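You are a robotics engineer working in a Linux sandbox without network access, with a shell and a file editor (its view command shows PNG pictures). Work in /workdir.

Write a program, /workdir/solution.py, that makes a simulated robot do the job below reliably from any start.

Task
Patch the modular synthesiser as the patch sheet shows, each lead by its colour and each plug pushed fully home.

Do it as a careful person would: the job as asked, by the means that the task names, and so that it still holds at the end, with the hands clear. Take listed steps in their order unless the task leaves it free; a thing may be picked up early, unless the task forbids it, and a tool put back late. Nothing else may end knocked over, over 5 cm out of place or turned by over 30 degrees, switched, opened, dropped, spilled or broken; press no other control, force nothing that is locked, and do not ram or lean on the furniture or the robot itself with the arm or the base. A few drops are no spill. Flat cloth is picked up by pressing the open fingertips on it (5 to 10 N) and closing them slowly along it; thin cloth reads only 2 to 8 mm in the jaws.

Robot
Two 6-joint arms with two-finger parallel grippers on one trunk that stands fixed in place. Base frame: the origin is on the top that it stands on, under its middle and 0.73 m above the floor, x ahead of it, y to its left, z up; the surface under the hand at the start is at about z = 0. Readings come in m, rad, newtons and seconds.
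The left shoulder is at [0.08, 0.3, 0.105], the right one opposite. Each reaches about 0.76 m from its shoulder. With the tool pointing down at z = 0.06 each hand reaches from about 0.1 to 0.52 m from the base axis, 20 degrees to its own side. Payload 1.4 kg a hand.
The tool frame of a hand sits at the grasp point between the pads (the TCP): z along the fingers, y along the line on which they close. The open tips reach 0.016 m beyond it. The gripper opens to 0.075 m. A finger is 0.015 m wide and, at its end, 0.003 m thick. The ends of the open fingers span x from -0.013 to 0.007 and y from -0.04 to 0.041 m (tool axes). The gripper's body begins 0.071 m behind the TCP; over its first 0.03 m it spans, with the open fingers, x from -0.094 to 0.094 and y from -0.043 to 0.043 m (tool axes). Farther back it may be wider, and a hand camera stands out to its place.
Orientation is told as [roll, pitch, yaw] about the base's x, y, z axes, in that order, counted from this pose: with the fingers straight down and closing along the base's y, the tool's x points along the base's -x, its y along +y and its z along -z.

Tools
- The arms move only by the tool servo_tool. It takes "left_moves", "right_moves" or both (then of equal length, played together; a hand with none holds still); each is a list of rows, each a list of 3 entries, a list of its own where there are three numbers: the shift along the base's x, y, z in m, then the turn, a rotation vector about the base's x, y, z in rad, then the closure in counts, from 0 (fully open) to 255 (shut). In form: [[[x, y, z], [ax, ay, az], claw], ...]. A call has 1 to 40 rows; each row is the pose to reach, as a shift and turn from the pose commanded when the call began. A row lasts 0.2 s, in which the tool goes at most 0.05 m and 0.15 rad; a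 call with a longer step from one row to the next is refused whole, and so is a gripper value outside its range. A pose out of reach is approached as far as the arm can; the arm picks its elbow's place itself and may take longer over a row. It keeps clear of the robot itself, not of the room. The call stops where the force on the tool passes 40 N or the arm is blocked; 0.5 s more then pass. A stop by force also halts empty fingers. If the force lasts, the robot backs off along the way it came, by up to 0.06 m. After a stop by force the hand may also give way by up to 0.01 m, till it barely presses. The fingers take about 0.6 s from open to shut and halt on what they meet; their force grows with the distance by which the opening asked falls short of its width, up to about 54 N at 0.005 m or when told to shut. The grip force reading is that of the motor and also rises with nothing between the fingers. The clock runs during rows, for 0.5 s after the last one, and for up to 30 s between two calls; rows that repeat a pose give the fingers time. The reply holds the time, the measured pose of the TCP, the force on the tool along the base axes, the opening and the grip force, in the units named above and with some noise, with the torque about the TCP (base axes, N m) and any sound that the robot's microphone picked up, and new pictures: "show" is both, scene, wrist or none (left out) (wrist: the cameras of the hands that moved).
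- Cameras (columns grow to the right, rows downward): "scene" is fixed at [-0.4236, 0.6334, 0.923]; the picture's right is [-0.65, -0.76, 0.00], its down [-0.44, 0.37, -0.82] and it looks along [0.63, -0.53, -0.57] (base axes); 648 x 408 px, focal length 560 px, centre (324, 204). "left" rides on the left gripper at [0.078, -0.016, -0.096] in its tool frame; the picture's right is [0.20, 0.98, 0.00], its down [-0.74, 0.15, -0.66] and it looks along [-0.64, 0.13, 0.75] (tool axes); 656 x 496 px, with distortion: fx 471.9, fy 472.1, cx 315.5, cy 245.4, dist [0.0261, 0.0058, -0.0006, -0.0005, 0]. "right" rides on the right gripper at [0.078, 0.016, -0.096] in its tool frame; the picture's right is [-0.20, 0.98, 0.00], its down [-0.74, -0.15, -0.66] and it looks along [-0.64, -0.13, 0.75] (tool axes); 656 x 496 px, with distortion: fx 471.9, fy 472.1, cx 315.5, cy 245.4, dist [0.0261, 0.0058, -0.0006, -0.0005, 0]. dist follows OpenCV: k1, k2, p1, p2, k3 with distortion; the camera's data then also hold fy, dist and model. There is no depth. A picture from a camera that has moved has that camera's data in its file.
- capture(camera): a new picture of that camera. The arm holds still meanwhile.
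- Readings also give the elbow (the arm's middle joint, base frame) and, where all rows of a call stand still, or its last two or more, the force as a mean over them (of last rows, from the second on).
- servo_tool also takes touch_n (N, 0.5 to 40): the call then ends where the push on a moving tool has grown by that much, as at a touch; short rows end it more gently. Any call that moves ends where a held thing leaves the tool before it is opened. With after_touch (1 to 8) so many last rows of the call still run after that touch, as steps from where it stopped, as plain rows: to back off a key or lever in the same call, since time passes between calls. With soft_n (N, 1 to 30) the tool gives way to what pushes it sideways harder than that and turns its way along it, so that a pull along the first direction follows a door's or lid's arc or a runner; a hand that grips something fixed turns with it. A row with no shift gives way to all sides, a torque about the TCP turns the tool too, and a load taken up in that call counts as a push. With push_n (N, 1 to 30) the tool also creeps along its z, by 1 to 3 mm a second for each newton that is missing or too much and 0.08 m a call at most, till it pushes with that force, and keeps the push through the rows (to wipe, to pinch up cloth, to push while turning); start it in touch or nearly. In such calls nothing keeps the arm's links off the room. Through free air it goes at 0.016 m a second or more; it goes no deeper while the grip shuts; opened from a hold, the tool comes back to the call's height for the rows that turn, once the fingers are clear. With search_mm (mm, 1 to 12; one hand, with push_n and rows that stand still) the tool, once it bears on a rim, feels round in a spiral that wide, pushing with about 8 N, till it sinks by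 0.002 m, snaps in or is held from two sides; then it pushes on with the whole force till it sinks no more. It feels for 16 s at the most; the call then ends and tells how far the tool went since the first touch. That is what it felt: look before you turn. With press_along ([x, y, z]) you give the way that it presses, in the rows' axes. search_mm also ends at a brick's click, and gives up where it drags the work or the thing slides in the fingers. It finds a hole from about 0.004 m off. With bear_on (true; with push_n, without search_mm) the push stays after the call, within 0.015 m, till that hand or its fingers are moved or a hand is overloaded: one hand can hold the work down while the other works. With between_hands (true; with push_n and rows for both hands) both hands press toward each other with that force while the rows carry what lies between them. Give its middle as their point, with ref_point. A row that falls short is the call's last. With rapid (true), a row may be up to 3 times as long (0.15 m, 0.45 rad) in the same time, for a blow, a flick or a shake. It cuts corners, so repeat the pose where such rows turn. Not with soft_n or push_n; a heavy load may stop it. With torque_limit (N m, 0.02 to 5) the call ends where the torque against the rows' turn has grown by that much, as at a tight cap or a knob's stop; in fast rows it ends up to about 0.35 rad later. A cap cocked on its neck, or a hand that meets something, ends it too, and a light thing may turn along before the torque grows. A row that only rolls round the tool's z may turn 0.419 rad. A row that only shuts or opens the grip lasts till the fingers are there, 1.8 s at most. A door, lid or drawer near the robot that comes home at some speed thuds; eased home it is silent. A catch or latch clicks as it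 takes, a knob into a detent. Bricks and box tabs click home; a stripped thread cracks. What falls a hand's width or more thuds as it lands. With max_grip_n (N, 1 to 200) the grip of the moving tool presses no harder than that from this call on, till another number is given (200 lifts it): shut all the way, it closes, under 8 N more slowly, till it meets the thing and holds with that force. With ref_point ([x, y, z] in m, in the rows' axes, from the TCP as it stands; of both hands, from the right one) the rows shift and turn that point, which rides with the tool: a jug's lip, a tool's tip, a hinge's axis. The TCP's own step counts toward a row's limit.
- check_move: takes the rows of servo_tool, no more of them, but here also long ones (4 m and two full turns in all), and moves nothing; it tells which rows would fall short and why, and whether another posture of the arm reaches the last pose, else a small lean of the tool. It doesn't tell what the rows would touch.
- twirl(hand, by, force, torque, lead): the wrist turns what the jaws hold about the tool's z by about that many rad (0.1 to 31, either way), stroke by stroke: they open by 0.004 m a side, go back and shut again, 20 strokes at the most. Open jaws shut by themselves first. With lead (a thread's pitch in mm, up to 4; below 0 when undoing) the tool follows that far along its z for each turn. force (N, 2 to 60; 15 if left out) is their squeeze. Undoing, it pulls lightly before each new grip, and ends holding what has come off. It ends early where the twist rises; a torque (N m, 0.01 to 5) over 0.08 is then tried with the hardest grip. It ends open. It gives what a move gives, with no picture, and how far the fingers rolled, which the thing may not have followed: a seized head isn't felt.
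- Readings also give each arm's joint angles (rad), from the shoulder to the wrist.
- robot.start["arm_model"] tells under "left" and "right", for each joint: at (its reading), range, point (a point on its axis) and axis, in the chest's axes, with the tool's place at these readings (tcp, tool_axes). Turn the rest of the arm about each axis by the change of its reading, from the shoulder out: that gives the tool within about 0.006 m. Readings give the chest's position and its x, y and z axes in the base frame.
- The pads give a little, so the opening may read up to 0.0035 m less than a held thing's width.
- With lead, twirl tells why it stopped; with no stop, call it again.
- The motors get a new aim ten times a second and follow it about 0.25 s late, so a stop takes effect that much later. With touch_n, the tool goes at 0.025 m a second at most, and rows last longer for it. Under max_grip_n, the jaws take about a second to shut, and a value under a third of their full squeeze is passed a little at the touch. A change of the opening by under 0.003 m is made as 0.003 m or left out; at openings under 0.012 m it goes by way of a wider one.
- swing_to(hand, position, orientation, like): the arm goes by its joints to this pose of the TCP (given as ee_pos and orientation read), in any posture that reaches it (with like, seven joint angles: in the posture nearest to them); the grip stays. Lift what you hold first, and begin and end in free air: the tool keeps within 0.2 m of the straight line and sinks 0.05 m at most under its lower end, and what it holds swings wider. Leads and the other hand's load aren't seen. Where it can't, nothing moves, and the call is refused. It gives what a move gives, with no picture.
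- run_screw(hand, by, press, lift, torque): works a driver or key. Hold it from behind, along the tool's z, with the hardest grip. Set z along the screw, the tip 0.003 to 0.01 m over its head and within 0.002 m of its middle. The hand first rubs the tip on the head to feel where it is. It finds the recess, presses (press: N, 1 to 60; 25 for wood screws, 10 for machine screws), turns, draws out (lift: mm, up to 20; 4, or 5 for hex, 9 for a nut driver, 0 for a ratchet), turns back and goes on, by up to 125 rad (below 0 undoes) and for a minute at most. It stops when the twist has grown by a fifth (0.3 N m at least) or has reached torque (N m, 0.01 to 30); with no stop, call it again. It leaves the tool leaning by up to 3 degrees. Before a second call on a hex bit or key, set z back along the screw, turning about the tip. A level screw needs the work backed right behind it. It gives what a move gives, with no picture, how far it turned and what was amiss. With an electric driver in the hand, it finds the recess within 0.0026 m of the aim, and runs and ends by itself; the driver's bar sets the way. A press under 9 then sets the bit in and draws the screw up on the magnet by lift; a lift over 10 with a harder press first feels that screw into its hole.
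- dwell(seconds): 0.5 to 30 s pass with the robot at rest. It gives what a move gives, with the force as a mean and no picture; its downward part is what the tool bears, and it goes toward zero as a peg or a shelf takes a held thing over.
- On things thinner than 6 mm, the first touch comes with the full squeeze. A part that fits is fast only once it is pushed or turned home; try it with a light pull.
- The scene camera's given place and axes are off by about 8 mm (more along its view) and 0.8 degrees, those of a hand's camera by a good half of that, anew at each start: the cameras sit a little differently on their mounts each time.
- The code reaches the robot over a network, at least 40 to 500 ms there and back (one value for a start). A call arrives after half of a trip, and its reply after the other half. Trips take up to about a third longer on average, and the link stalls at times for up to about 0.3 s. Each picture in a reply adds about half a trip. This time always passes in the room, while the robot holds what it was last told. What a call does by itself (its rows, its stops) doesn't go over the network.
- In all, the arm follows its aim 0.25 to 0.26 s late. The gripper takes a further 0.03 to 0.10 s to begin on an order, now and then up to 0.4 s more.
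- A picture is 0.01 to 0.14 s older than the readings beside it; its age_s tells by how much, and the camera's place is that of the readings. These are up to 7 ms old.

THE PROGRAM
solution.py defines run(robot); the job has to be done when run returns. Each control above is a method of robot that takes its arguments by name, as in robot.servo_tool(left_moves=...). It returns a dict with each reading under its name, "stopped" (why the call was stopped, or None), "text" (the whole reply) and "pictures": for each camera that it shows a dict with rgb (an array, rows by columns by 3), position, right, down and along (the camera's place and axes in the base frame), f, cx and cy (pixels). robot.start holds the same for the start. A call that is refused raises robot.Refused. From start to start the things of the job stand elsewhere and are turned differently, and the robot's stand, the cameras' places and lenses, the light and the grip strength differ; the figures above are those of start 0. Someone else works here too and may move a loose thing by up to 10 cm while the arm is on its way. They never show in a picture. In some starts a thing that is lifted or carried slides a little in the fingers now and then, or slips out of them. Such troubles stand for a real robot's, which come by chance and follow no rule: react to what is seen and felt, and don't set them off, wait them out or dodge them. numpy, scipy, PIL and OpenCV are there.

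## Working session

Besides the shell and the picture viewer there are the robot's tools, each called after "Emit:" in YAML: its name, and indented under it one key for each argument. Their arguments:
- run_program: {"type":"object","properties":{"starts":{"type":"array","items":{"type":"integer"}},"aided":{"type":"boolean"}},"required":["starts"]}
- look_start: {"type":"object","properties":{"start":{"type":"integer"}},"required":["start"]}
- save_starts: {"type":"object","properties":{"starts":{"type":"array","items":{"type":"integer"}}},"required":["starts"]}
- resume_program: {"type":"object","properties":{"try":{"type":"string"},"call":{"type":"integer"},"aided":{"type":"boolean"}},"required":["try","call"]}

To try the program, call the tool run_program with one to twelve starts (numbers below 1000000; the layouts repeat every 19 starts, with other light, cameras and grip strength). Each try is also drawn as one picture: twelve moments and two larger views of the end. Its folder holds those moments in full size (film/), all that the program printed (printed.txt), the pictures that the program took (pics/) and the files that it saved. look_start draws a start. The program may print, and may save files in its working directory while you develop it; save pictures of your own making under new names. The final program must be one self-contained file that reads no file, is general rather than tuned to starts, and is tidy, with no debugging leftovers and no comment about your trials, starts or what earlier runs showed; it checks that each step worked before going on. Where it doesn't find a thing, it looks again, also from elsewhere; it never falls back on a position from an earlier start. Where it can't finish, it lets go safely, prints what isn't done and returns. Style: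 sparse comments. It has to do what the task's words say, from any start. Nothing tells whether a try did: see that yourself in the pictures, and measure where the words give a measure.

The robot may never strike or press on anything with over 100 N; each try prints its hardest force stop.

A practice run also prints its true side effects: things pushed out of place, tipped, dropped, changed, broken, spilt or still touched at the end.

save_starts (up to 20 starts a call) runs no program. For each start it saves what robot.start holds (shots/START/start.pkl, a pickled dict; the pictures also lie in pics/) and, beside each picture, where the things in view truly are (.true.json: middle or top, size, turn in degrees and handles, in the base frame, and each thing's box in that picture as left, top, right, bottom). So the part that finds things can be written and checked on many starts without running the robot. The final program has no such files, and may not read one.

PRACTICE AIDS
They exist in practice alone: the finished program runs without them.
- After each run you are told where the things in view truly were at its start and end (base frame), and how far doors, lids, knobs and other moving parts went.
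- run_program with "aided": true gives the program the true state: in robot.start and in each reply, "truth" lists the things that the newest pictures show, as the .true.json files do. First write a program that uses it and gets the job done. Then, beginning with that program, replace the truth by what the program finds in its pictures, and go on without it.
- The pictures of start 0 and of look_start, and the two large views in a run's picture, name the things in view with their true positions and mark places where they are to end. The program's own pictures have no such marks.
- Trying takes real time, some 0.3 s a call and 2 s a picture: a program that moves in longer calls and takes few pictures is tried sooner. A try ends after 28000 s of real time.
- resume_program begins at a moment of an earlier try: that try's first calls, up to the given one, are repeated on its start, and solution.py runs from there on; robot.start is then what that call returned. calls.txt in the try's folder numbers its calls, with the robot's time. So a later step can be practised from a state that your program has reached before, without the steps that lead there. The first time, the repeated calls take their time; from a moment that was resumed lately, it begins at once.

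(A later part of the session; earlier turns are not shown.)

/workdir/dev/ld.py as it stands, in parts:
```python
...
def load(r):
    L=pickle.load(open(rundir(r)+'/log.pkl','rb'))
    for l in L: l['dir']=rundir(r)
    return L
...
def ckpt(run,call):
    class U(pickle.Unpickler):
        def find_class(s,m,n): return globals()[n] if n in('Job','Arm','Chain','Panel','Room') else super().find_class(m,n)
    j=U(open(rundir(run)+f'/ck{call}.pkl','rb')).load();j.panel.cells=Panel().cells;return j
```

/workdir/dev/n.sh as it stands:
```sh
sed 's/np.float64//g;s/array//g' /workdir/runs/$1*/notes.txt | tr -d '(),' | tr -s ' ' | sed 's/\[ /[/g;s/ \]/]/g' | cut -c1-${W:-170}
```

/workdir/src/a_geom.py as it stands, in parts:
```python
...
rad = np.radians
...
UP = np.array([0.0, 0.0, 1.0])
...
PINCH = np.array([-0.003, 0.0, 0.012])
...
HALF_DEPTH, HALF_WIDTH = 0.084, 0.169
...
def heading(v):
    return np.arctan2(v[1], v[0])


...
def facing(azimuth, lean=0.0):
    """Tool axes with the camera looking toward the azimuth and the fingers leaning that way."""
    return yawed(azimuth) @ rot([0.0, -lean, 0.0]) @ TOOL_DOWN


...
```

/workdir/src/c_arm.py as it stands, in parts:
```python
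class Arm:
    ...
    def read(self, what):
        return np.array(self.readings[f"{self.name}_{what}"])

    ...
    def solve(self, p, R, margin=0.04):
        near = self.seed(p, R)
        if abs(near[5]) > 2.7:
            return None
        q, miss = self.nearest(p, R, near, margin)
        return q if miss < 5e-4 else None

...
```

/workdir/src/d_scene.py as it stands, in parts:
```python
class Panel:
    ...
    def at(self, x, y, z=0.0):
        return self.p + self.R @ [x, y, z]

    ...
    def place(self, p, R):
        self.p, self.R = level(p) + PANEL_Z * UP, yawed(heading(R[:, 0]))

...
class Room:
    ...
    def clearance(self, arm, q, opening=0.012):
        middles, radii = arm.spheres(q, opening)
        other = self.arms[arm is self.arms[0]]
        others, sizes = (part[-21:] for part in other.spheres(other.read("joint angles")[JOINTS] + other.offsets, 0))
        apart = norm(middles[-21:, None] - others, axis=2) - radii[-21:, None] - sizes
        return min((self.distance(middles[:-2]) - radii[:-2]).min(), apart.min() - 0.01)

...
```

```bash
cd /workdir && cat src/e_job.py
```

```text
class Job:
    def __init__(self, robot):
        readings = dict(robot.start)
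        self.arms = [Arm(robot, name, readings) for name in ("left", "right")]
        self.room = Room(self.arms)
        self.panel = self.room.panel
        self.patch = {}
        self.last_seen = {}
        self.random = np.random.default_rng(0)

    def glance(self, arm, p, azimuth, lean, claw):
        q = arm.nearest(p, facing(rad(azimuth) * arm.side, rad(lean)), margin=0.08)[0]
        arm.send(arm.through([q]), claw)
        return arm.look()

    def find_panel(self, arm):
        for x, y, lean in ((0.19, 0.12, 3), (0.19, 0.02, 20), (0.14, 0.04, -5)):
            self.panel.sight(arm, self.glance(arm, [x, y * arm.side, 0.17], -30, lean, 255))
            for aside in (0.04, -0.01, 0.08):
                p = np.clip(self.panel.at(-0.1, aside * arm.side, 0.12), [0.11, -0.2, 0], [0.27, 0.2, 1])
                view = self.glance(arm, p, -10, 8, 255)
                if self.panel.sight(arm, view):
                    return True
        return False

    def survey(self):
        """Find the panel, and with its help the errors of the arms and their cameras."""
        views = {arm: [arm.view(arm.readings["pictures"][arm.name])] for arm in self.arms}
        for arm in self.arms:
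            views[arm].append(self.glance(arm, [0.24, 0.33 * arm.side, 0.16], 0, 10, 0))
        for arm in self.arms:
            if not self.panel.sightings and not self.find_panel(arm):
                return False
            for x, y, z, azimuth, lean, claw in ((-0.09, 0.07, 0.11, -20, 12, 255), (-0.02, 0.05, 0.07, 40, 25, 0), (-0.03, 0.07, 0.06, -10, 10, 0),
                                                 (-0.03, -0.04, 0.06, -40, 25, 0), (-0.03, 0.1, 0.09, -80, 5, 0)):
                view = self.glance(arm, self.panel.at(x, y * arm.side, z), azimuth, lean, claw)
                if self.panel.sight(arm, view):
                    self.panel.calibrate(self.arms)
                    arm.gains = arm.gains * self.panel.white_balance(view) ** 0.6
                D('sight',arm.name,len(self.panel.sightings),len(self.panel.sightings[-1][3]),'clear',mm(self.room.clearance(arm,arm.joints(),0.075))) #DBG
                if not claw:
                    views[arm].append(view)
            ok = arm.find_eye(views[arm])
            D('eye',ok,mm(arm.eye),arm.gains) #DBG
            arm.send(arm.through([arm.nearest([0.24, 0.36 * arm.side, 0.16], facing(0, rad(10)))[0]]), 255)
        D('panel',mm(self.panel.p),deg(heading(self.panel.R[:,0])),deg(self.arms[0].offsets),deg(self.arms[1].offsets)) #DBG
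        return True

    def read_patch(self):
        """Read the sheet until two views of it agree."""
        patches = []
        for arm in self.arms:
            for distance, turn in ((0.36, 0), (0.33, -15), (0.4, 8), (0.3, -25), (0.37, -8)):
                p, R = self.room.sheet_pose()
                view = self.room.look_at(arm, p - 0.014 * R[:, 0], distance, rad(turn) * arm.side, rad(77))
                found = view and read_sheet(view, p, R)
                D('sheet',found and (found[2],mm(self.panel.local(found[0])),deg(heading(found[1][:,0])))) #DBG
                if found:
                    p, R, patch = found
                    self.room.sheet = p, yawed(heading(R[:, 1]) - np.pi / 2) @ rot([0, SHEET_LEAN - np.pi / 2, 0])
                    if patch and patch in patches:
                        self.patch = patch
                        break
                    patches.append(patch)
            self.room.park(arm)
            if self.patch:
                return True
        return False

    def spot(self, view, colour):
        """The loose plugs of a colour in this view, and places where there may be more."""
        p, R = self.room.sheet_pose()
        page = np.mgrid[-0.165:0.12:20j, -0.2:0.2:20j, 0:1].reshape(3, -1).T @ R.T + p
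        post = np.mgrid[-0.012:0.012:2j, -0.012:0.012:2j, 0:0.034:2j].reshape(3, -1).T
        return Outline(view, colour).plugs(view.silhouettes([page] + [self.panel.jack(jack) + post for jack in self.room.seated if jack in self.patch[colour]]))

    def find_leads(self):
        """Which arm has which lead on its side, nearest first."""
        leads = {}
        for arm in self.arms:
            for x in (0.4, 0.56):
                view = self.room.look_at(arm, np.array([x, self.panel.p[1] + 0.31 * arm.side, 0]), 0.28, 0)
                for colour in self.patch if view else ():
                    for centre, _ in self.spot(view, colour)[0]:
                        self.seen(colour, centre)
                        leads[colour] = arm
            self.room.park(arm)
        return leads

    def seen(self, colour, centre):
        self.last_seen[colour] = centre
        p, R = self.room.sheet_pose()
        self.room.wall = max(self.room.wall, (centre - p) @ unit(level(R[:, 0])) + 0.03)

    def landing(self, arm, aside):
        p = level(self.panel.at(-0.03, aside * arm.side))
        p[0] = max(p[0], 0.23)
        return p

    def find_plugs(self, arm, colour):
        places = [(self.last_seen[colour], 0.25)] if colour in self.last_seen else []
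        places += [(level(self.panel.at(x, y * arm.side)), 0.3) for x, y in
                   ((0.03, 0.3), (0.18, 0.3), (-0.1, 0.25), (0, 0.1), (0.32, 0.32), (-0.14, 0.05), (0.1, 0.42), (0, -0.1))]
        closer = 0
        while places:
            target, distance = places.pop(0)
            view = self.room.look_at(arm, target, distance, heading(target - arm.base) + self.random.uniform(-0.5, 0.5))
            plugs, hints = self.spot(view, colour) if view else ([], [])
            D('find',colour,mm(target),view is not None,[(mm(c),deg(heading(a)),deg(np.arcsin(a[2]))) for c,a in plugs],mm(hints)) #DBG
            if plugs:
                return plugs
            if hints and closer < 4:
                places.insert(0, (hints[closer % len(hints)], 0.2))
                closer += 1
        return []

    def grasp(self, arm, plug):
        """The best way to take a lying plug: its cost, the plug's slant in the fingers, and the tool's axes."""
        centre, axis = plug
        options = [(base + (roll / 20) ** 2 + (skew / 20) ** 2 + 6 * (abs(roll) > 20 or abs(skew) > 25 or not 0 < slant < 80), slant, roll, skew)
                   for slant, base in SLANTS.items() for roll in range(-50, 51, 10) for skew in (-33, -24, -12, 0, 12, 24, 33)]
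        for cost, *angles in sorted(options):
            slant, roll, skew = rad(angles)
            R = holding(yawed(skew) @ axis, slant, roll)
            if R[2, 2] > -0.5 or R[2, 0] > 0.6:
                continue
            p = centre - R @ PINCH
            q = arm.solve(p + (0.004 + 0.018 * abs(R[2, 1])) * UP, R, 0.07)
            if q is not None and self.room.clearance(arm, q, 0.03) > -0.002 and arm.nearest(p - 0.004 * UP, R, q, 0.05)[1] < 1e-3:
                return cost, slant, R
        return None

    def pick(self, arm, colour, plug):
        """Take up a plug with a light grip. Gives its slant in the fingers as planned, or None."""
        for _ in range(4):
            self.seen(colour, plug[0])
            grasp = self.grasp(arm, plug)
            if grasp is None:
                return None
            R = grasp[2]
            back = unit(UP - R[:, 2])
            q = arm.nearest(plug[0] - R @ PINCH + 0.05 * back, R, arm.seed(plug[0], R))[0]
            if not self.room.travel(arm, q, self.room.crossing_height(arm, q), claw_for(0.03)):
                return None
            before, plugs = plug, self.spot(arm.look(), colour)[0]
            plug = min(plugs, key=lambda other: norm(other[0] - before[0]), default=None)
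            D('hover',colour,'cost',grasp[0],deg(grasp[1]),R[2].round(2),plug and (mm(plug[0]),mm(plug[0]-before[0]),deg(heading(plug[1])),deg(np.arcsin(plug[1][2]))));truth(arm,colour,1) #DBG
            if plug is None:
                return None
            if norm(plug[0] - before[0]) < 0.015 and abs(wrapped(heading(plug[1]) - heading(before[1]))) < 0.15:
                break
        else:
            return None
        R = yawed(wrapped(heading(plug[1]) - heading(before[1]))) @ R
        arm.bring(PINCH, plug[0] + 0.016 * UP, R)
        arm.settle(PINCH, plug[0], UP)
        arm.nudge((plug[0][2] - arm.place_of(PINCH)[2] - 0.008) * UP, 0.006)
        arm.grip(255, max_grip_n=8 if grasp[0] < 6 else 20)
        state(arm,'gripped');D('   pinch-plug',mm(arm.place_of(PINCH)-plug[0]));truth(arm,colour) #DBG
        if 0.002 < arm.read("opening") < 0.0138:
            arm.nudge(0.06 * back, 0.015)
            if arm.read("opening") > 0.002:
                return grasp[1]
        arm.grip(claw_for(0.03))
        arm.nudge(0.05 * back, 0.015)
        return None

    def haul(self, arm):
        """Lift a lead so that its other plug comes down beside the synthesiser."""
        over = self.landing(arm, 0.3)
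        q = self.room.raised(arm, arm.aimed_joints(), 0.12)
        high = arm.nearest(over + 0.34 * UP, rot([0, -rad(40), 0]) @ facing(rad(60) * arm.side), margin=0.1, weight=0.02)[0]
        arm.send(arm.through([q, high], 0.025) + [high] * 3)

    def lay_down(self, arm, colour, slant):
        """Put the held plug beside the synthesiser, turned so that it is easy to take."""
        for aside, turn in ((0.25, 100), (0.25, 80), (0.28, 90), (0.28, 60), (0.3, 0), (0.3, 180)):
            spot = self.landing(arm, aside) + 0.01 * UP
            R = holding(direction(heading(spot - arm.base) + rad(turn) * arm.side), np.sign(slant) * np.clip(abs(slant), rad(60), rad(110)))
            q = arm.solve(spot - R @ PINCH + 0.004 * UP, R)
            if q is not None and self.room.clearance(arm, q) > 0:
                above = arm.shifted(q, 0.04 * UP)
                if self.room.travel(arm, above, self.room.crossing_height(arm, above)):
                    arm.nudge(-0.042 * UP)
                break
        D('laid',aside,turn) #DBG
        self.last_seen[colour] = level(arm.place_of(PINCH))
        self.let_go(arm)

    def let_go(self, arm):
        arm.grip(claw_for(0.022))
        arm.send(arm.through([arm.shifted(arm.aimed_joints(), height * UP, weight) for height, weight in ((0.04, 0.2), (0.1, 0.02))], 0.015))

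    def locate(self, view):
        """The panel's place and axes as this view has them."""
        return self.panel.track(view)

    def wipe(self, arm, colour, hold, slant):
        """Swing the lightly held plug toward the fingers' line by stroking its pin against the synthesiser's cheek."""
        first, last = np.clip(hold[3] - rad(52), 0, rad(12)), (slant - rad(28)) / 1.2

        def poses(p, R, x, oblique):
            azimuth = heading(R[:, 0]) + arm.side * (np.pi / 2 - oblique)
            tilts, leans = np.linspace(max(hold[3] - first, rad(35)), rad(25), 5), np.linspace(first, last - 0.4 * (oblique - rad(10)), 5)
            arc = [(0.029 * np.sin(tilt) * np.cos(oblique) - 0.003, 0.029 * np.cos(tilt) - 0.029, lean) for tilt, lean in zip(tilts, leans)]
            stations = [(0.045, 0.04, first), (0.045, *arc[0][1:]), *arc, (-0.003, *arc[-1][1:])]
            return [(p + R @ [x, arm.side * (HALF_WIDTH + out), z] - facing(azimuth, lean) @ PINCH, facing(azimuth, lean)) for out, z, lean in stations]

        def possible(way):
            qs = [arm.solve(*pose, 0.06) for pose in poses(self.panel.p, self.panel.R, *way)[1::6]]
            return all(q is not None for q in qs) and self.room.clearance(arm, qs[0]) > 0

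        way = next(filter(possible, [(x, rad(oblique)) for oblique in (5, 12, 20, 28, 36, 45) for x in (0.0, 0.045, -0.045)]), None)
        D('wipe',way,deg(hold[3]),deg(slant)) #DBG
        if way is None:
            return None
        p, R = self.panel.at(0.01, arm.side * HALF_WIDTH, 0.11), self.panel.R @ facing(rad(25) * arm.side)
        q = arm.nearest(p, R, arm.seed(p, R))[0]
        found = self.room.travel(arm, q, 0.12, step=0.025) and self.locate(arm.look())
        D('   found',found and mm(found[0]-self.panel.p)) #DBG
        if not found:
            return None
        path = [arm.nearest(*pose, arm.seed(*pose))[0] for pose in poses(*found, *way)]
        arm.send(arm.through(path[:2], 0.025))
        arm.send(arm.through(path[2:], 0.007))
        state(arm,'wiped');arm.look();truth(arm,colour) #DBG
        arm.nudge(0.05 * arm.side * self.panel.R[:, 1] + 0.01 * UP, 0.012)
        hold = np.r_[hold[:3], slant, 0]
        return arm.held_plug(arm.look(), colour, hold, with_pin=True)

    def approaches(self, arm, jack, hold, wish):
        """Tool axes that set the held plug upright into the jack, best first."""
        centre, axis = in_hand(hold)
        found = []
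        for azimuth in rad(np.arange(-120, 121, 10)):
            R = facing(azimuth, hold[3])
            R = turn_onto(R @ axis, -UP) @ R
            p = self.panel.jack(jack) + 0.013 * UP - R @ centre
            q = arm.solve(p, R, 0.1)
            if q is None or arm.nearest(p + 0.03 * UP, R, q, 0.08)[1] > 1e-3:
                continue
            room = self.room.clearance(arm, q, 0.022)
            sight = self.room.distance(np.linspace(p + R @ arm.eye, self.panel.jack(jack), 20)[:-5]).min()
            if room > -0.004:
                found.append(((azimuth - wish) ** 2 + 300 * max(0.005 - room, 0) + 100 * max(0.008 - sight, 0), R))
        return [R for _, R in sorted(found, key=lambda option: option[0])]

    def insert(self, arm, colour, jack, hold, wish):
        """Lower the plug into the jack by sight and press it home."""
        options = self.approaches(arm, jack, hold, wish)
        if not options:
            return False
        R = options[0]
        centre, axis = in_hand(hold)
        tip = centre + PIN_END * axis
        p = self.panel.jack(jack) + 0.025 * UP - R @ tip
        q = arm.nearest(p, R, arm.seed(p, R))[0]
        D('insert',colour,jack,'az',deg(heading(-R[:,0])),mm(hold[:3]),deg(hold[3:]),'tip',mm(tip)) #DBG
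        if not self.room.travel(arm, q, self.room.crossing_height(arm, q), step=0.025):
            return False
        arm.sounds, down = "", False
        for _ in range(30):
            view = arm.look()
            found = self.locate(view)
            if not found or arm.read("opening") < 0.008:
                D('   lost',found is None) #DBG
                return False
            origin, axes = found
            off = (arm.place_of(tip) - origin) @ axes - JACKS[jack]
            D('   off',mm(off),down,'tilt',deg(angle_between(arm.pose()[1]@axis,-axes[:,2])),'shift',mm(origin+axes@JACKS[jack]-self.panel.jack(jack)),arm.read('contact_force'));truth(arm,colour) #DBG
            if down and off[2] < -0.004:
                break
            if down:
                p, R = arm.pose()
                tip = (view.on_plane(view.pixels(p + R @ tip), origin, axes[:, 2])[0] - p) @ R
                D('   tip',mm(tip),mm((arm.place_of(tip) - origin) @ axes - JACKS[jack])) #DBG
                arm.send(arm.through([arm.shifted(arm.joints(), 0.012 * UP)], 0.008))
                down = False
            elif off[2] > 0.012:
                p, R = arm.pose()
                upright = turn_onto(R @ axis, -axes[:, 2])
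                aim, aimed = arm.pose(arm.aimed_joints())
                arm.bring(tip, aim + aimed @ tip - axes @ (off - 0.008 * UP), upright @ aimed, 0.006)
            elif norm(off[:2]) > 0.0009:
                arm.nudge(-axes @ ((off - 0.005 * UP) * [0.7, 0.7, 0.5]), 0.003)
            else:
                q = arm.shifted(arm.aimed_joints(), -(off[2] + 0.009) * axes[:, 2])
                arm.send(arm.through([q, arm.pushing(q, -5 * axes[:, 2], tip)], 0.004))
                down = True
        else:
            return False
        for force in (14, 20, 26, 32):
            if "snap" in arm.sounds:
                break
            arm.send(arm.through([arm.pushing(arm.joints(), -force * axes[:, 2], tip)], 0.006))
            state(arm,f'press {force}');v=arm.look();f=self.locate(v);D('   off',f and mm((arm.place_of(tip) - f[0]) @ f[1] - JACKS[jack]));truth(arm,colour) #DBG
        arm.send(arm.through([arm.shifted(arm.joints(), 0.004 * UP)], 0.015))
        return "snap" in arm.sounds

    def plug_in(self, arm, colour):
        """One go at the lead's next plug."""
        jacks = sorted((jack for jack in self.patch[colour] if jack not in self.room.seated), key=lambda jack: -arm.side * JACKS[jack, 1])
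        plugs = self.find_plugs(arm, colour)
        grasps = [(grasp[0] - plug[0][0], plug) for plug in plugs for grasp in [self.grasp(arm, plug)] if grasp]
        slant = self.pick(arm, colour, min(grasps, key=lambda grasp: grasp[0])[1]) if grasps else None
        if slant is None:
            return
        hold = arm.held_plug(arm.look(), colour, np.r_[PINCH, slant, 0], with_pin=True) if 0 < slant < rad(80) else None
        D('hold',hold is not None and (mm(hold[:3]),deg(hold[3:])));truth(arm,colour) #DBG
        if len(jacks) == 2:
            self.haul(arm)
            scene(arm.robot,'hauled');truth(arm,colour,1) #DBG
        self.last_seen[colour] = self.landing(arm, 0.27)
        wish = rad(45) * arm.side
        slants = (slant for slant in rad([26, 32, 38, 44]) if self.approaches(arm, jacks[0], np.r_[WIPED, slant - rad(3), 0], wish))
        if hold is not None:
            hold = self.wipe(arm, colour, hold, next(slants, rad(30)))
            D('hold',hold is not None and (mm(hold[:3]),deg(hold[3:])));truth(arm,colour) #DBG
        if hold is not None:
            arm.grip(255, max_grip_n=200)
            hold = arm.held_plug(arm.look(), colour, hold, with_pin=True)
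        if hold is not None and self.insert(arm, colour, jacks[0], hold, wish):
            self.room.seated[jacks[0]] = colour
            self.let_go(arm)
            scene(arm.robot,'seated');truth(arm,colour,1) #DBG
        elif arm.read("opening") > 0.002:
            self.lay_down(arm, colour, slant)

    def work(self):
        for colour in sorted(self.leads, key=lambda colour: self.order[colour]):
            arm = self.leads[colour]
            for _ in range(5):
                if all(jack in self.room.seated for jack in self.patch[colour]):
                    break
                checkpoint(colour);n=len(self.room.seated) #DBG
                self.plug_in(arm, colour)
                failed(n==len(self.room.seated)) #DBG
            self.room.park(arm)
        print(self.room.seated) #DBG


def run(robot):
    job = Job(robot)
    if job.survey() and job.read_patch():
        job.leads = job.find_leads()
        job.order = {colour: centre[0] for colour, centre in job.last_seen.items()}
        job.work()
```

```bash
cd /workdir && ls runs | tail -8 && ls runs/019_start9 | head -20 && sh dev/n.sh 019_start9 | sed -n 20,110p
```

```text
015_start1
015_start8
015_start9
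016_start9
017_start9
018_start9
019_start1
019_start9
calls.txt
ck103.pkl
ck136.pkl
ck45.pkl
ck83.pkl
ck92.pkl
film
film.png
log.pkl
mov.pkl
notes.txt
pics
printed.txt
solution.py
[22 c49 t80] true [0.469 0.292 0.006] -166 90 [0.0 0.012]
[22 c52 t87] gripped p=[458.4 299. 16.2] z=[0.14 -0.55 -0.82] F=[-2.5 0.3 4.1] open=0.011 gf=17.2
[22 c52 t87] pinch-plug [1.7 0.4 1.1]
[22 c52 t87] true [0.429 0.282 0.006] -166 90 [0.0 0.012]
[22 c52 t87] true [0.471 0.293 0.006] -166 90 [0.0 0.012]
[23 c54 t89] hold [-2.7 0.3 14.] [50.4 0.7]
[23 c54 t89] true [0.463 0.304 0.045] -167 90 [0.038 0.051]
[24 c56 t94] true [0.291 0.404 0.097] 79 7 [0.071 0.123]
[24 c56 t94] true [0.295 0.335 0.346] 138 44 [0.323 0.37]
[24 c56 t94] wipe 0.0 0.08726646259971647 50.4 26
[25 c58 t98] found [-0.9 2.4 -2.3]
[25 c60 t104] wiped p=[288.9 211.4 53.4] z=[-0.01 0.09 -1.] F=[-2. 7.6 -0.9] open=0.011 gf=17.2
[26 c61 t104] true [0.3 0.217 0.039] 178 49 [0.019 0.06]
[27 c63 t107] hold [-2.1 0.2 13.4] [53.1 0.4]
[27 c63 t107] true [0.3 0.241 0.05] 177 54 [0.03 0.069]
[28 c65 t109] insert green 6 az 30.3 [-2.1 0.2 13.5] [54.1 0.3] tip [19.7 0.4 29.3]
[29 c67 t114] off [-1. -1.5 22.9] False tilt 0.3 shift [-1.1 1.8 0.] [0.9 -1.9 0.6]
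[29 c67 t114] true [0.295 0.053 0.1] 121 2 [0.075 0.125]
[30 c69 t116] off [-1.1 -2. 10.7] False tilt 0.9 shift [-0.1 1.8 0.4] [0.1 -4.4 0.5]
[30 c69 t116] true [0.295 0.053 0.087] 121 2 [0.062 0.113]
[31 c71 t118] off [-1. -2.2 7.4] False tilt 0.9 shift [0.4 3.4 -0.3] [-0.1 -0.8 1.4]
[31 c71 t118] true [0.295 0.053 0.084] 120 2 [0.059 0.109]
[32 c73 t119] off [-0.7 -0.2 4.7] False tilt 0.5 shift [0.6 3.1 0.1] [-0.1 -2.9 0.6]
[32 c73 t119] true [0.295 0.055 0.081] 120 2 [0.056 0.107]
[33 c75 t122] off [-0.2 -0.2 -7.4] True tilt 0.4 shift [0.1 2.2 -1.5] [-0.8 0.2 5.7]
[33 c75 t122] true [0.296 0.055 0.069] 120 2 [0.044 0.094]
[33 c76 t125] press 14 p=[272.7 44.8 72.7] z=[0.69 0.39 -0.61] F=[-0.2 2.3 11.9] open=0.0106 gf=52.3
[34 c77 t125] off None
[34 c77 t125] true [0.296 0.055 0.067] 120 2 [0.042 0.093]
[34 c78 t127] said ['heard: snap']
[34 c78 t127] press 20 p=[271.5 43.3 67.4] z=[0.68 0.39 -0.62] F=[0.9 -0.1 18.7] open=0.0106 gf=52.0
[35 c79 t127] off None
[35 c79 t127] true [0.296 0.055 0.063] 120 2 [0.038 0.088]
[36 c83 t133] true [0.245 0.229 0.014] 50 58 [-0.006 0.034]
[36 c83 t133] true [0.296 0.054 0.063] 120 1 [0.038 0.088]
[36 c83 t133] OK real 154.1 cpu 13.12
[36 c83 t133] CHECKPOINT 83 green
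[37 c85 t138] find green [257.4 293.5 0.] True [[236.4 229.5 20.2] 148.2 0.0] [[421.8 125.2 6.]]
[38 c87 t141] hover green cost 1.75 72 [0.3 -0.17 -0.94] [234.7 226.8 18.9] [-1.7 -2.7 -1.4] 147.0 0.0
[38 c87 t141] true [0.245 0.229 0.014] 50 58 [-0.006 0.034]
[38 c87 t141] true [0.296 0.054 0.063] 120 1 [0.038 0.088]
[38 c90 t148] gripped p=[237.2 236. 35.6] z=[-0.34 0.05 -0.94] F=[0.5 3.6 9.3] open=0.0 gf=16.0
[38 c90 t148] pinch-plug [0.7 8.2 4.6]
[38 c90 t148] true [0.242 0.235 0.011] 53 67 [-0.007 0.028]
[38 c92 t152] FAIL real 175.6 cpu 14.15
[38 c92 t152] CHECKPOINT 92 green
[39 c94 t154] find green [236.4 229.5 20.2] True [[234.2 230.7 16.5] 153.5 0.0] []
[40 c96 t157] hover green cost 1.75 72 [0.3 -0.17 -0.94] [230.6 231.9 16.2] [-3.6 1.1 -0.3] 153.8 0.0
[40 c96 t157] true [0.242 0.233 0.012] 56 65 [-0.006 0.029]
[40 c96 t157] true [0.296 0.054 0.063] 120 1 [0.038 0.088]
[40 c101 t166] gripped p=[229.9 236. 31.8] z=[-0.35 -0.01 -0.94] F=[0.1 2.6 10.] open=0.0 gf=16.1
[40 c101 t166] pinch-plug [-2.4 2.7 3.4]
[40 c101 t166] true [0.242 0.233 0.009] 58 71 [-0.006 0.025]
[40 c103 t169] FAIL real 197 cpu 14.94
[40 c103 t169] CHECKPOINT 103 green
[41 c105 t171] find green [234.2 230.7 16.5] True [[233.8 230.1 14.5] 155.3 0.0] []
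[42 c107 t174] hover green cost 2.09 64 [0.43 -0.17 -0.89] [230. 231.3 14.6] [-3.8 1.2 0.1] 156.9 0.0
[42 c107 t174] true [0.241 0.233 0.011] 60 67 [-0.006 0.028]
[42 c107 t174] true [0.295 0.054 0.063] 120 1 [0.038 0.088]
[42 c110 t181] gripped p=[232.4 232.7 24.1] z=[-0.44 -0.18 -0.88] F=[-0.3 0.1 3.9] open=0.0118 gf=5.0
[42 c110 t181] pinch-plug [-0.2 -0.8 -2.3]
[42 c110 t181] true [0.232 0.231 0.008] 91 82 [-0.002 0.017]
[43 c112 t183] hold [2.4 0.7 20.3] [73.3 -0.6]
[43 c112 t183] true [0.243 0.233 0.056] 91 83 [0.047 0.065]
[43 c112 t183] wipe 0.0 0.08726646259971647 73.3 26
[44 c114 t186] found [-0.2 1.9 -1.9]
[44 c116 t192] wiped p=[288.9 200.8 56.5] z=[-0.01 0.06 -1.] F=[0. 3.2 2.] open=0.0118 gf=5.2
[45 c117 t192] true [0.299 0.207 0.031] -171 23 [0.005 0.057]
[46 c119 t195] hold [-3.2 0.7 25.4] [33.8 0.8]
[46 c119 t195] true [0.303 0.239 0.043] -173 31 [0.018 0.068]
[47 c121 t197] insert green 14 az 10.5 [-3.6 0.8 26.1] [33.7 0.8] tip [11.4 1.2 48.5]
[48 c123 t204] off [1. 1. 18.7] False tilt 1.2 shift [-0.3 -0. 0.4] [-2.3 5. -2.3]
[48 c123 t204] true [0.301 -0.102 0.096] 112 2 [0.071 0.122]
[49 c125 t205] off [0.8 -0.3 7.6] False tilt 0.3 shift [0. -0.3 0.5] [3.2 -8.1 2.6]
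[49 c125 t205] true [0.301 -0.103 0.085] 112 2 [0.06 0.11]
[50 c127 t209] off [1.1 0.5 -4.8] True tilt 0.6 shift [-1.6 -0.7 -1.2] [0.7 -0.3 4.3]
[50 c127 t209] true [0.301 -0.102 0.073] 112 2 [0.047 0.098]
[50 c128 t212] press 14 p=[271.3 -108.9 86.3] z=[0.53 0.08 -0.84] F=[0. 0.3 12.] open=0.0106 gf=51.9
[51 c129 t212] off [1.2 0.4 -9.4]
[51 c129 t212] true [0.301 -0.102 0.068] 112 2 [0.043 0.093]
[51 c130 t214] said ['heard: snap']
[51 c130 t214] press 20 p=[270.4 -108.9 79.9] z=[0.52 0.08 -0.85] F=[1. -1.4 16.5] open=0.0106 gf=52.4
[52 c131 t214] off [1.4 0.5 -14.4]
[52 c131 t214] true [0.301 -0.102 0.063] 113 1 [0.038 0.088]
[53 c135 t221] true [0.302 -0.102 0.063] 113 1 [0.038 0.088]
[53 c135 t221] true [0.295 0.053 0.063] 119 1 [0.038 0.088]
[53 c135 t221] OK real 289.7 cpu 18.12
[53 c136 t226] CHECKPOINT 136 blue
[54 c138 t229] find blue [532.9 -301.6 -1.7] True [[490. -298.7 1.6] 87.1 0.0 [532.2 -297.9 0.2] 86.3 0.0] []
[55 c140 t234] hover blue cost 0 56 [0.56 0. -0.83] [529. -298.9 2.4] [-3.2 -1.1 2.1] 90.7 0.0
[55 c140 t234] true [0.502 -0.292 0.006] -179 90 [0.0 0.012]
```

View /workdir/start0/pics/000_scene.png

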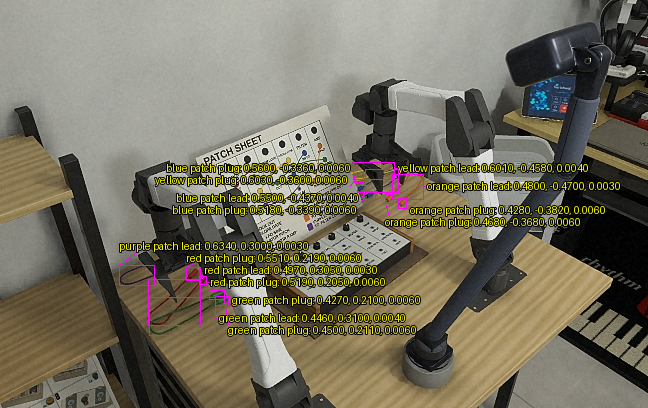

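View /workdir/runs/019_start9/film.png

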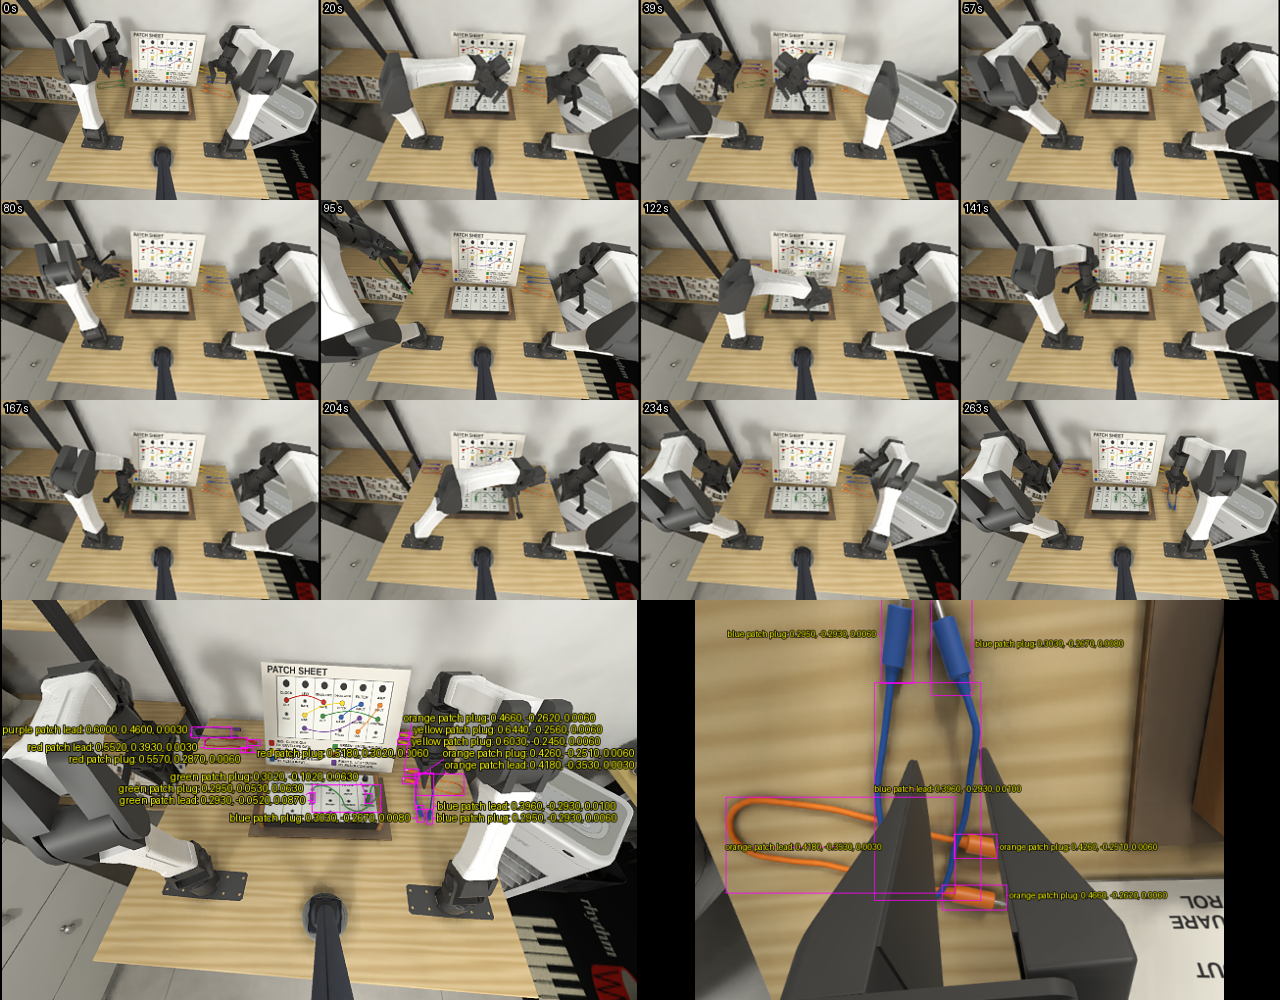

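```bash
cd /workdir && cat dev/lm.py dev/mv.py; cat runs/019_start9/printed.txt | head -30; python3 - <<'E'
import json,glob
for s in range(19):
    d={}
    for f in glob.glob(f'/workdir/shots/{s}/**/*.true.json',recursive=True):
        j=json.load(open(f))
        for t in (j if isinstance(j,list) else j.get('things',j)):
            d.setdefault(t['name'],set()).add((tuple(t.get('centre') or t.get('top')),t.get('yaw')))
    syn=[v for k,v in d.items() if 'synth' in k]
    print(s,syn[0] if syn else None, ' '.join(f"{k[:3]}:"+','.join(f'({c[0]:.2f},{c[1]:.2f})' for c,y in sorted(v)) for k,v in sorted(d.items()) if 'plug' in k))
E
```

```text
exec(open('/workdir/dev/ld.py').read())
A=sys.argv[1:];cols=int(A.pop()) if len(A)%2 else 4;ims=[];tags=[]
for r,sel in zip(A[::2],A[1::2]):
    L=load(r)
    idx=[i for i,l in enumerate(L) if l['tag'].split(' ')[0] in sel.split(',')] if sel[0].isalpha() else [i for i in eval('np.r_['+sel+']') if i<len(L)]
    ims+=[bgr(L[i]) if L[i]['cam']=='scene' else flip(bgr(L[i])) for i in idx];tags+=[f"{i} {L[i]['cam']} {L[i]['tag']}" for i in idx]
mont(ims,'/workdir/pics/z.png',cols,min(656,1600//cols),tags)
exec(open('/workdir/dev/ld.py').read())
M=pickle.load(open(rundir(sys.argv[1])+'/mov.pkl','rb'));L=load(sys.argv[1]);am=[l for l in L if 'arm_model' in l][0]
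C={n:Chain(am['arm_model'][n],np.array(am['chest position'])) for n in('left','right')}
for m in M:
    if m['call'] in eval('np.r_['+sys.argv[2]+']'):
        c=C[m['arm']];p=c.forward(m['q'])[0];print(m['call'],m['by'],m['by2'],m['rows'],'at',mm(p),'aim-at',mm(c.forward(m['a'])[0]-p),deg(m['a']-m['q']),m['F'])
gave up {6: 'green', 14: 'green'}
0 None blu:(0.52,-0.34),(0.56,-0.34) gre:(0.43,0.21),(0.45,0.21) ora:(0.43,-0.38),(0.47,-0.37) red:(0.52,0.20),(0.55,0.22) yel:(0.60,-0.36),(0.64,-0.36)
1 None blu:(0.48,-0.20),(0.52,-0.19) gre:(0.38,0.38),(0.42,0.39) ora:(0.39,-0.24),(0.43,-0.23) pur:(0.56,0.36),(0.60,0.35) red:(0.48,0.33),(0.52,0.33)
2 None blu:(0.41,-0.32),(0.45,-0.31) gre:(0.33,0.25),(0.37,0.26) ora:(0.33,-0.29),(0.37,-0.29) red:(0.40,0.25),(0.44,0.25) yel:(0.50,-0.37),(0.54,-0.36)
3 None blu:(0.47,-0.24),(0.51,-0.23) gre:(0.37,0.35),(0.41,0.35) ora:(0.37,-0.22),(0.41,-0.22) pur:(0.54,0.34),(0.58,0.34) red:(0.46,0.38),(0.50,0.40)
4 None blu:(0.46,-0.30),(0.50,-0.29) gre:(0.37,0.27),(0.41,0.27) ora:(0.38,-0.33),(0.42,-0.33) red:(0.47,0.25),(0.51,0.25) yel:(0.55,-0.28),(0.59,-0.29)
5 None blu:(0.41,-0.31),(0.45,-0.31) gre:(0.33,0.24),(0.37,0.23) ora:(0.33,-0.29),(0.37,-0.29) red:(0.42,0.29),(0.45,0.30) yel:(0.50,-0.32),(0.54,-0.31)
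6 None blu:(0.56,-0.29),(0.60,-0.28) gre:(0.48,0.30),(0.52,0.30) ora:(0.48,-0.24),(0.52,-0.24) red:(0.56,0.30),(0.60,0.30) yel:(0.65,-0.32),(0.69,-0.30)
7 None blu:(0.46,-0.27),(0.49,-0.24) gre:(0.37,0.34),(0.41,0.35) ora:(0.39,-0.19),(0.43,-0.19) red:(0.47,0.33),(0.51,0.34) yel:(0.57,-0.24),(0.61,-0.27)
8 None blu:(0.58,-0.26),(0.62,-0.27) gre:(0.48,0.34),(0.52,0.32) ora:(0.49,-0.24),(0.53,-0.26) red:(0.56,0.34),(0.61,0.34) yel:(0.67,-0.28),(0.71,-0.28)
9 None blu:(0.50,-0.29),(0.54,-0.29) gre:(0.43,0.28),(0.47,0.29) ora:(0.43,-0.25),(0.47,-0.26) red:(0.52,0.30),(0.56,0.29) yel:(0.60,-0.24),(0.64,-0.26)
10 None blu:(0.57,-0.24),(0.61,-0.26) gre:(0.48,0.30),(0.52,0.30) ora:(0.49,-0.27),(0.53,-0.27) red:(0.58,0.31),(0.62,0.31) yel:(0.67,-0.24),(0.71,-0.23)
11 None blu:(0.41,-0.27),(0.46,-0.28) gre:(0.36,0.29) ora:(0.32,-0.25),(0.36,-0.26) pur:(0.49,0.29) red:(0.40,0.35),(0.44,0.36) yel:(0.50,-0.28),(0.54,-0.29)
12 None blu:(0.52,-0.23),(0.56,-0.23) gre:(0.42,0.30),(0.46,0.30) ora:(0.44,-0.27),(0.48,-0.26) red:(0.52,0.30),(0.57,0.29) yel:(0.59,-0.25),(0.64,-0.25)
13 None blu:(0.46,-0.35) gre:(0.38,0.21),(0.42,0.21) ora:(0.37,-0.34),(0.41,-0.35) pur:(0.54,0.25),(0.58,0.24) red:(0.47,0.18),(0.51,0.18)
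14 None blu:(0.48,-0.36),(0.52,-0.34) gre:(0.37,0.19),(0.42,0.18) ora:(0.37,-0.35),(0.41,-0.34) red:(0.47,0.17),(0.51,0.18) yel:(0.59,-0.41)
15 None blu:(0.41,-0.24),(0.45,-0.24) gre:(0.33,0.33),(0.37,0.32) ora:(0.32,-0.28),(0.36,-0.28) red:(0.45,0.35),(0.47,0.35) yel:(0.49,-0.26),(0.54,-0.25)
16 None blu:(0.47,-0.36),(0.51,-0.37) gre:(0.37,0.26),(0.41,0.23) ora:(0.39,-0.34),(0.43,-0.34) red:(0.46,0.20),(0.51,0.21) yel:(0.56,-0.39),(0.60,-0.39)
17 None blu:(0.54,-0.25),(0.58,-0.25) gre:(0.44,0.29),(0.48,0.29) ora:(0.43,-0.25),(0.47,-0.25) red:(0.49,0.36),(0.53,0.36) yel:(0.62,-0.26),(0.66,-0.26)
18 {((0.3, 0.027, 0.037), -94.0)} blu:(0.52,-0.28),(0.56,-0.29) gre:(0.43,0.30) ora:(0.43,-0.24),(0.47,-0.24) red:(0.55,0.32) yel:(0.61,-0.28),(0.65,-0.26)
```

```bash
cd /workdir && ls dev runs && grep -il "tail" dev/*.py; for f in dev/x*.py; do echo "== $f $(wc -l < $f)"; done; cat dev/x$(ls dev/x*.py | sed 's/[^0-9]//g' | sort -n | tail -1).py | head -70
```

```text
dev:
base.py
dbg.py
e1.py
e2.py
e3.py
e4.py
e5.py
e6.py
e7.py
e8.py
ed.py
kin0.py
ld.py
lm.py
mk.sh
mont.py
mv.py
n.sh
plot.py
t1.py
t10.py
t11.py
t12.py
t13.py
t14.py
t15.py
t16.py
t17.py
t18.py
t19.py
t2.py
t20.py
t21.py
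t22.py
t23.py
t3.py
t4.py
t5.py
t6.py
t7.py
t8.py
t9.py
vis0.py
x1.py
x2.py

runs:
002_start1
003_start9
004_start0
004_start10
004_start5
004_start9
005_start9
006_start9
007_start9
008_start9
009_start9
010_start9
011_start9
012_start9
013_start1
013_start13
013_start2
013_start8
014_start1
014_start9
015_start1
015_start8
015_start9
016_start9
017_start9
018_start9
019_start1
019_start9
== dev/x1.py 9
== dev/x2.py 19
def main(robot):
    j=restore(robot,'015_start9',35)
    a=j.arms[1]
    R=facing(rad(20),rad(28));P=j.panel.at(0,0.08,0.07)
    q=a.nearest(P,R)[0]
    j.room.travel(a,q,0.12)
    e=lambda:mm(a.pose()[0]-P)
    def raw(d,n=1,**o):
        a.note(robot.servo_tool(right_moves=[[[x/1000 for x in d],[0,0,0],255]]*n,**o));a.aim=(a.aim[0]+np.array(d)/1000,a.aim[1])
        D(d,n,e(),a.read('contact_force'))
    D('arrive',e())
    for k in range(6): raw((0,0,0))
    for k in range(8): raw((0,0,0.01))
    for k in range(8): raw((0,0,0.1))
    for k in range(10): raw((0,0,0.4))
    for k in range(10): raw((0,0,0.4),4)
    for k in range(10): raw((0,0,-1))
    for k in range(10): raw((0,0,-1),touch_n=20)
    for k in range(10): raw((0,0,-3))
```

```bash
cd /workdir && python3 dev/lm.py 019_start9 22,25,36,37,42,44,45,47,49 3
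```

```text
(no output)
```

View /workdir/pics/z.png

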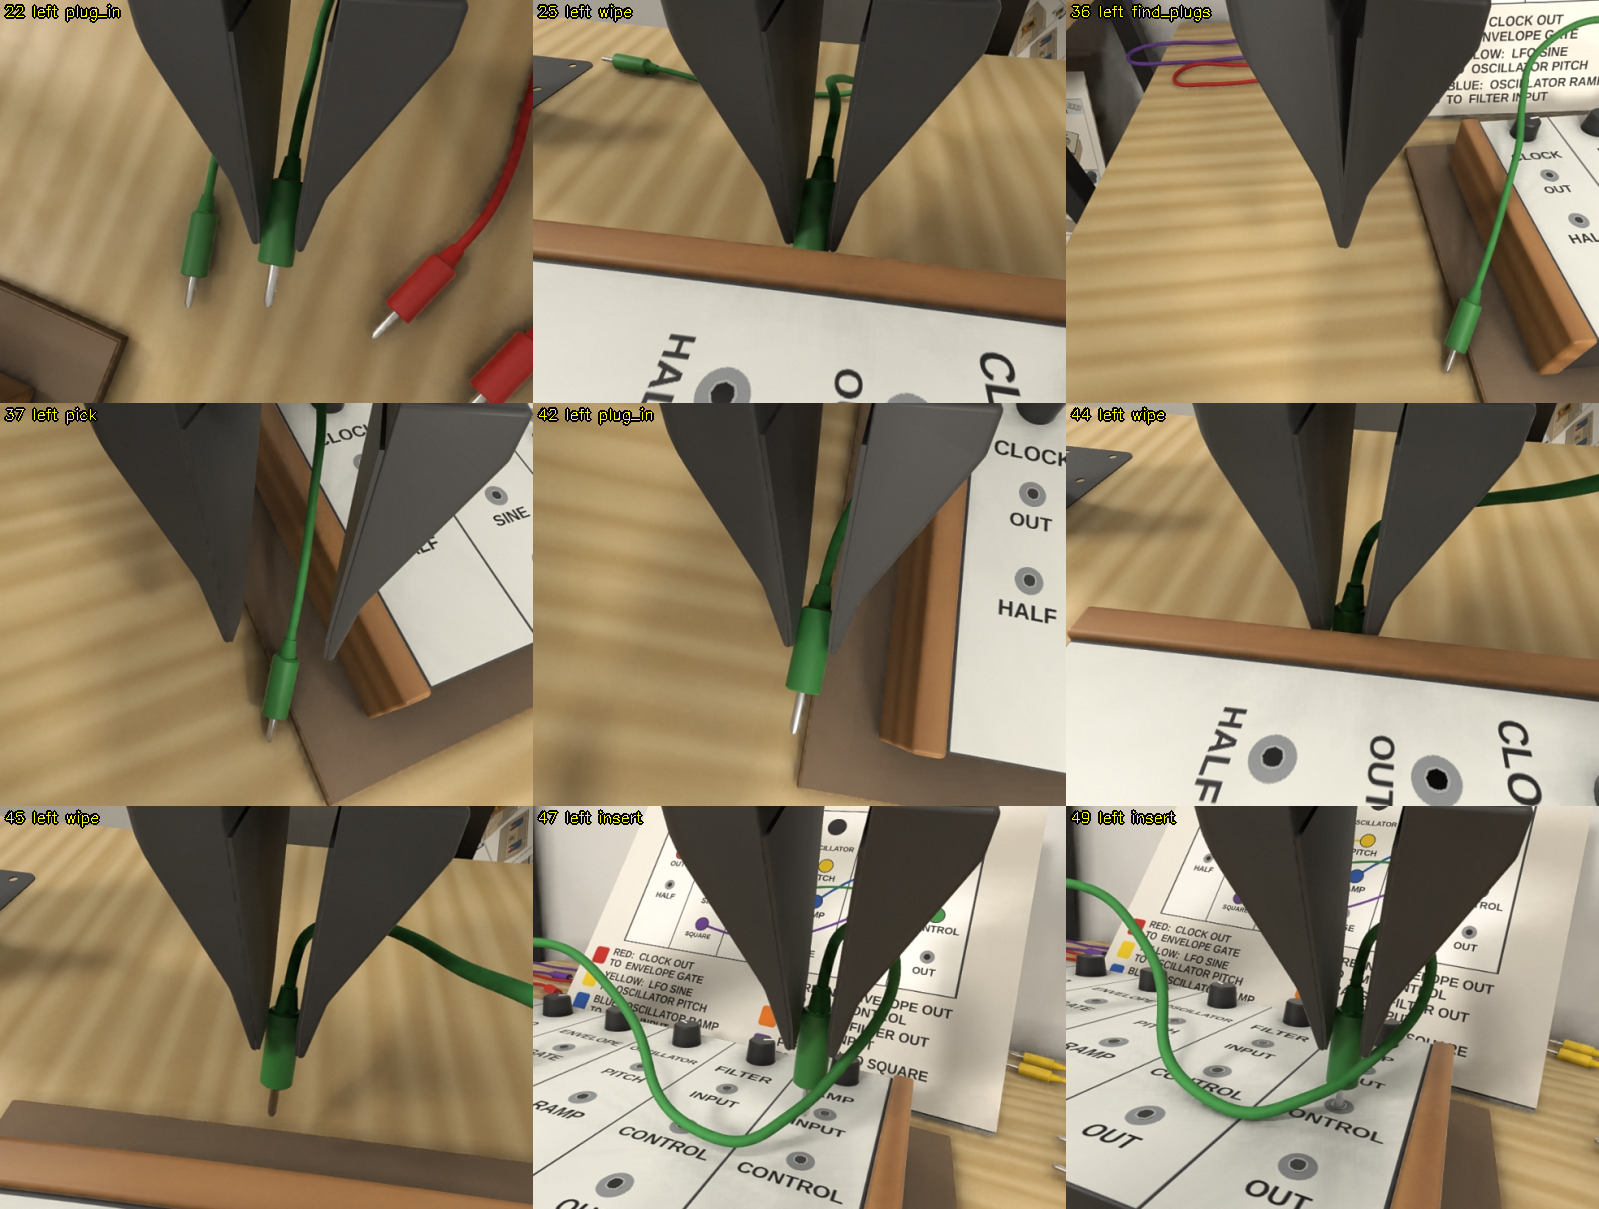

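```bash
cd /workdir && cat > dev/t24.py <<'E'
exec(open('/workdir/dev/ld.py').read())
j=ckpt('019_start9',45)
for a in j.arms:
  for sx,sy in ((0.18,-0.03),(0.18,0.04),(0.22,-0.08),(0.24,0.1),(0.3,-0.07),(0.35,0.04)):
    j.panel.place(np.array([sx,sy,0]),np.eye(3));j.room.sheet=None
    out=[]
    for name,edge,normal in [(f'F{y}',[-HALF_DEPTH,y*a.side,0],[-1,0,0]) for y in (0.14,0.1,0.05,0)]+[(f'C{x}',[x,HALF_WIDTH*a.side,0],[0,a.side,0]) for x in (-0.05,0,0.04)]:
        ok=[]
        for ob in (-30,-15,0,15,30):
            R=facing(heading(-np.array(normal))+rad(ob)*a.side,rad(29))
            good=True
            for o,z in ((0.03,0.04),(0.003,-0.016)):
                q=a.solve(j.panel.at(*(np.array(edge)+o*np.array(normal)+z*UP))-R@PINCH,R,0.08)
                good&=q is not None and (z<0 or j.room.clearance(a,q)>0.01)
            ok.append('#' if good else '.')
        out.append(name+':'+''.join(ok))
    print(a.name,sx,sy,' '.join(out))
E
python3 dev/t24.py
```

```text
left 0.18 -0.03 F0.14:..... F0.1:..... F0.05:..... F0:..... C-0.05:##### C0:##### C0.04:#####
left 0.18 0.04 F0.14:#.... F0.1:#.... F0.05:..... F0:..... C-0.05:...## C0:..### C0.04:.####
left 0.22 -0.08 F0.14:#.... F0.1:..... F0.05:..... F0:..#.. C-0.05:##### C0:##### C0.04:#####
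left 0.24 0.1 F0.14:##... F0.1:###.. F0.05:####. F0:###.. C-0.05:....# C0:..### C0.04:..###
left 0.3 -0.07 F0.14:##### F0.1:##### F0.05:####. F0:####. C-0.05:##### C0:##### C0.04:#####
left 0.35 0.04 F0.14:##### F0.1:##### F0.05:##### F0:##### C-0.05:.#### C0:.#### C0.04:.####
right 0.18 -0.03 F0.14:#.... F0.1:###.. F0.05:..... F0:..... C-0.05:...## C0:.#### C0.04:.####
right 0.18 0.04 F0.14:#.... F0.1:..... F0.05:..... F0:..... C-0.05:##### C0:##### C0.04:#####
right 0.22 -0.08 F0.14:#.... F0.1:###.. F0.05:####. F0:##... C-0.05:....# C0:..### C0.04:..###
right 0.24 0.1 F0.14:#.... F0.1:..... F0.05:...#. F0:.##.. C-0.05:##### C0:##### C0.04:#####
right 0.3 -0.07 F0.14:##### F0.1:##### F0.05:##### F0:##### C-0.05:.#### C0:.#### C0.04:.####
right 0.35 0.04 F0.14:##### F0.1:##### F0.05:##### F0:####. C-0.05:##### C0:##### C0.04:.####
```

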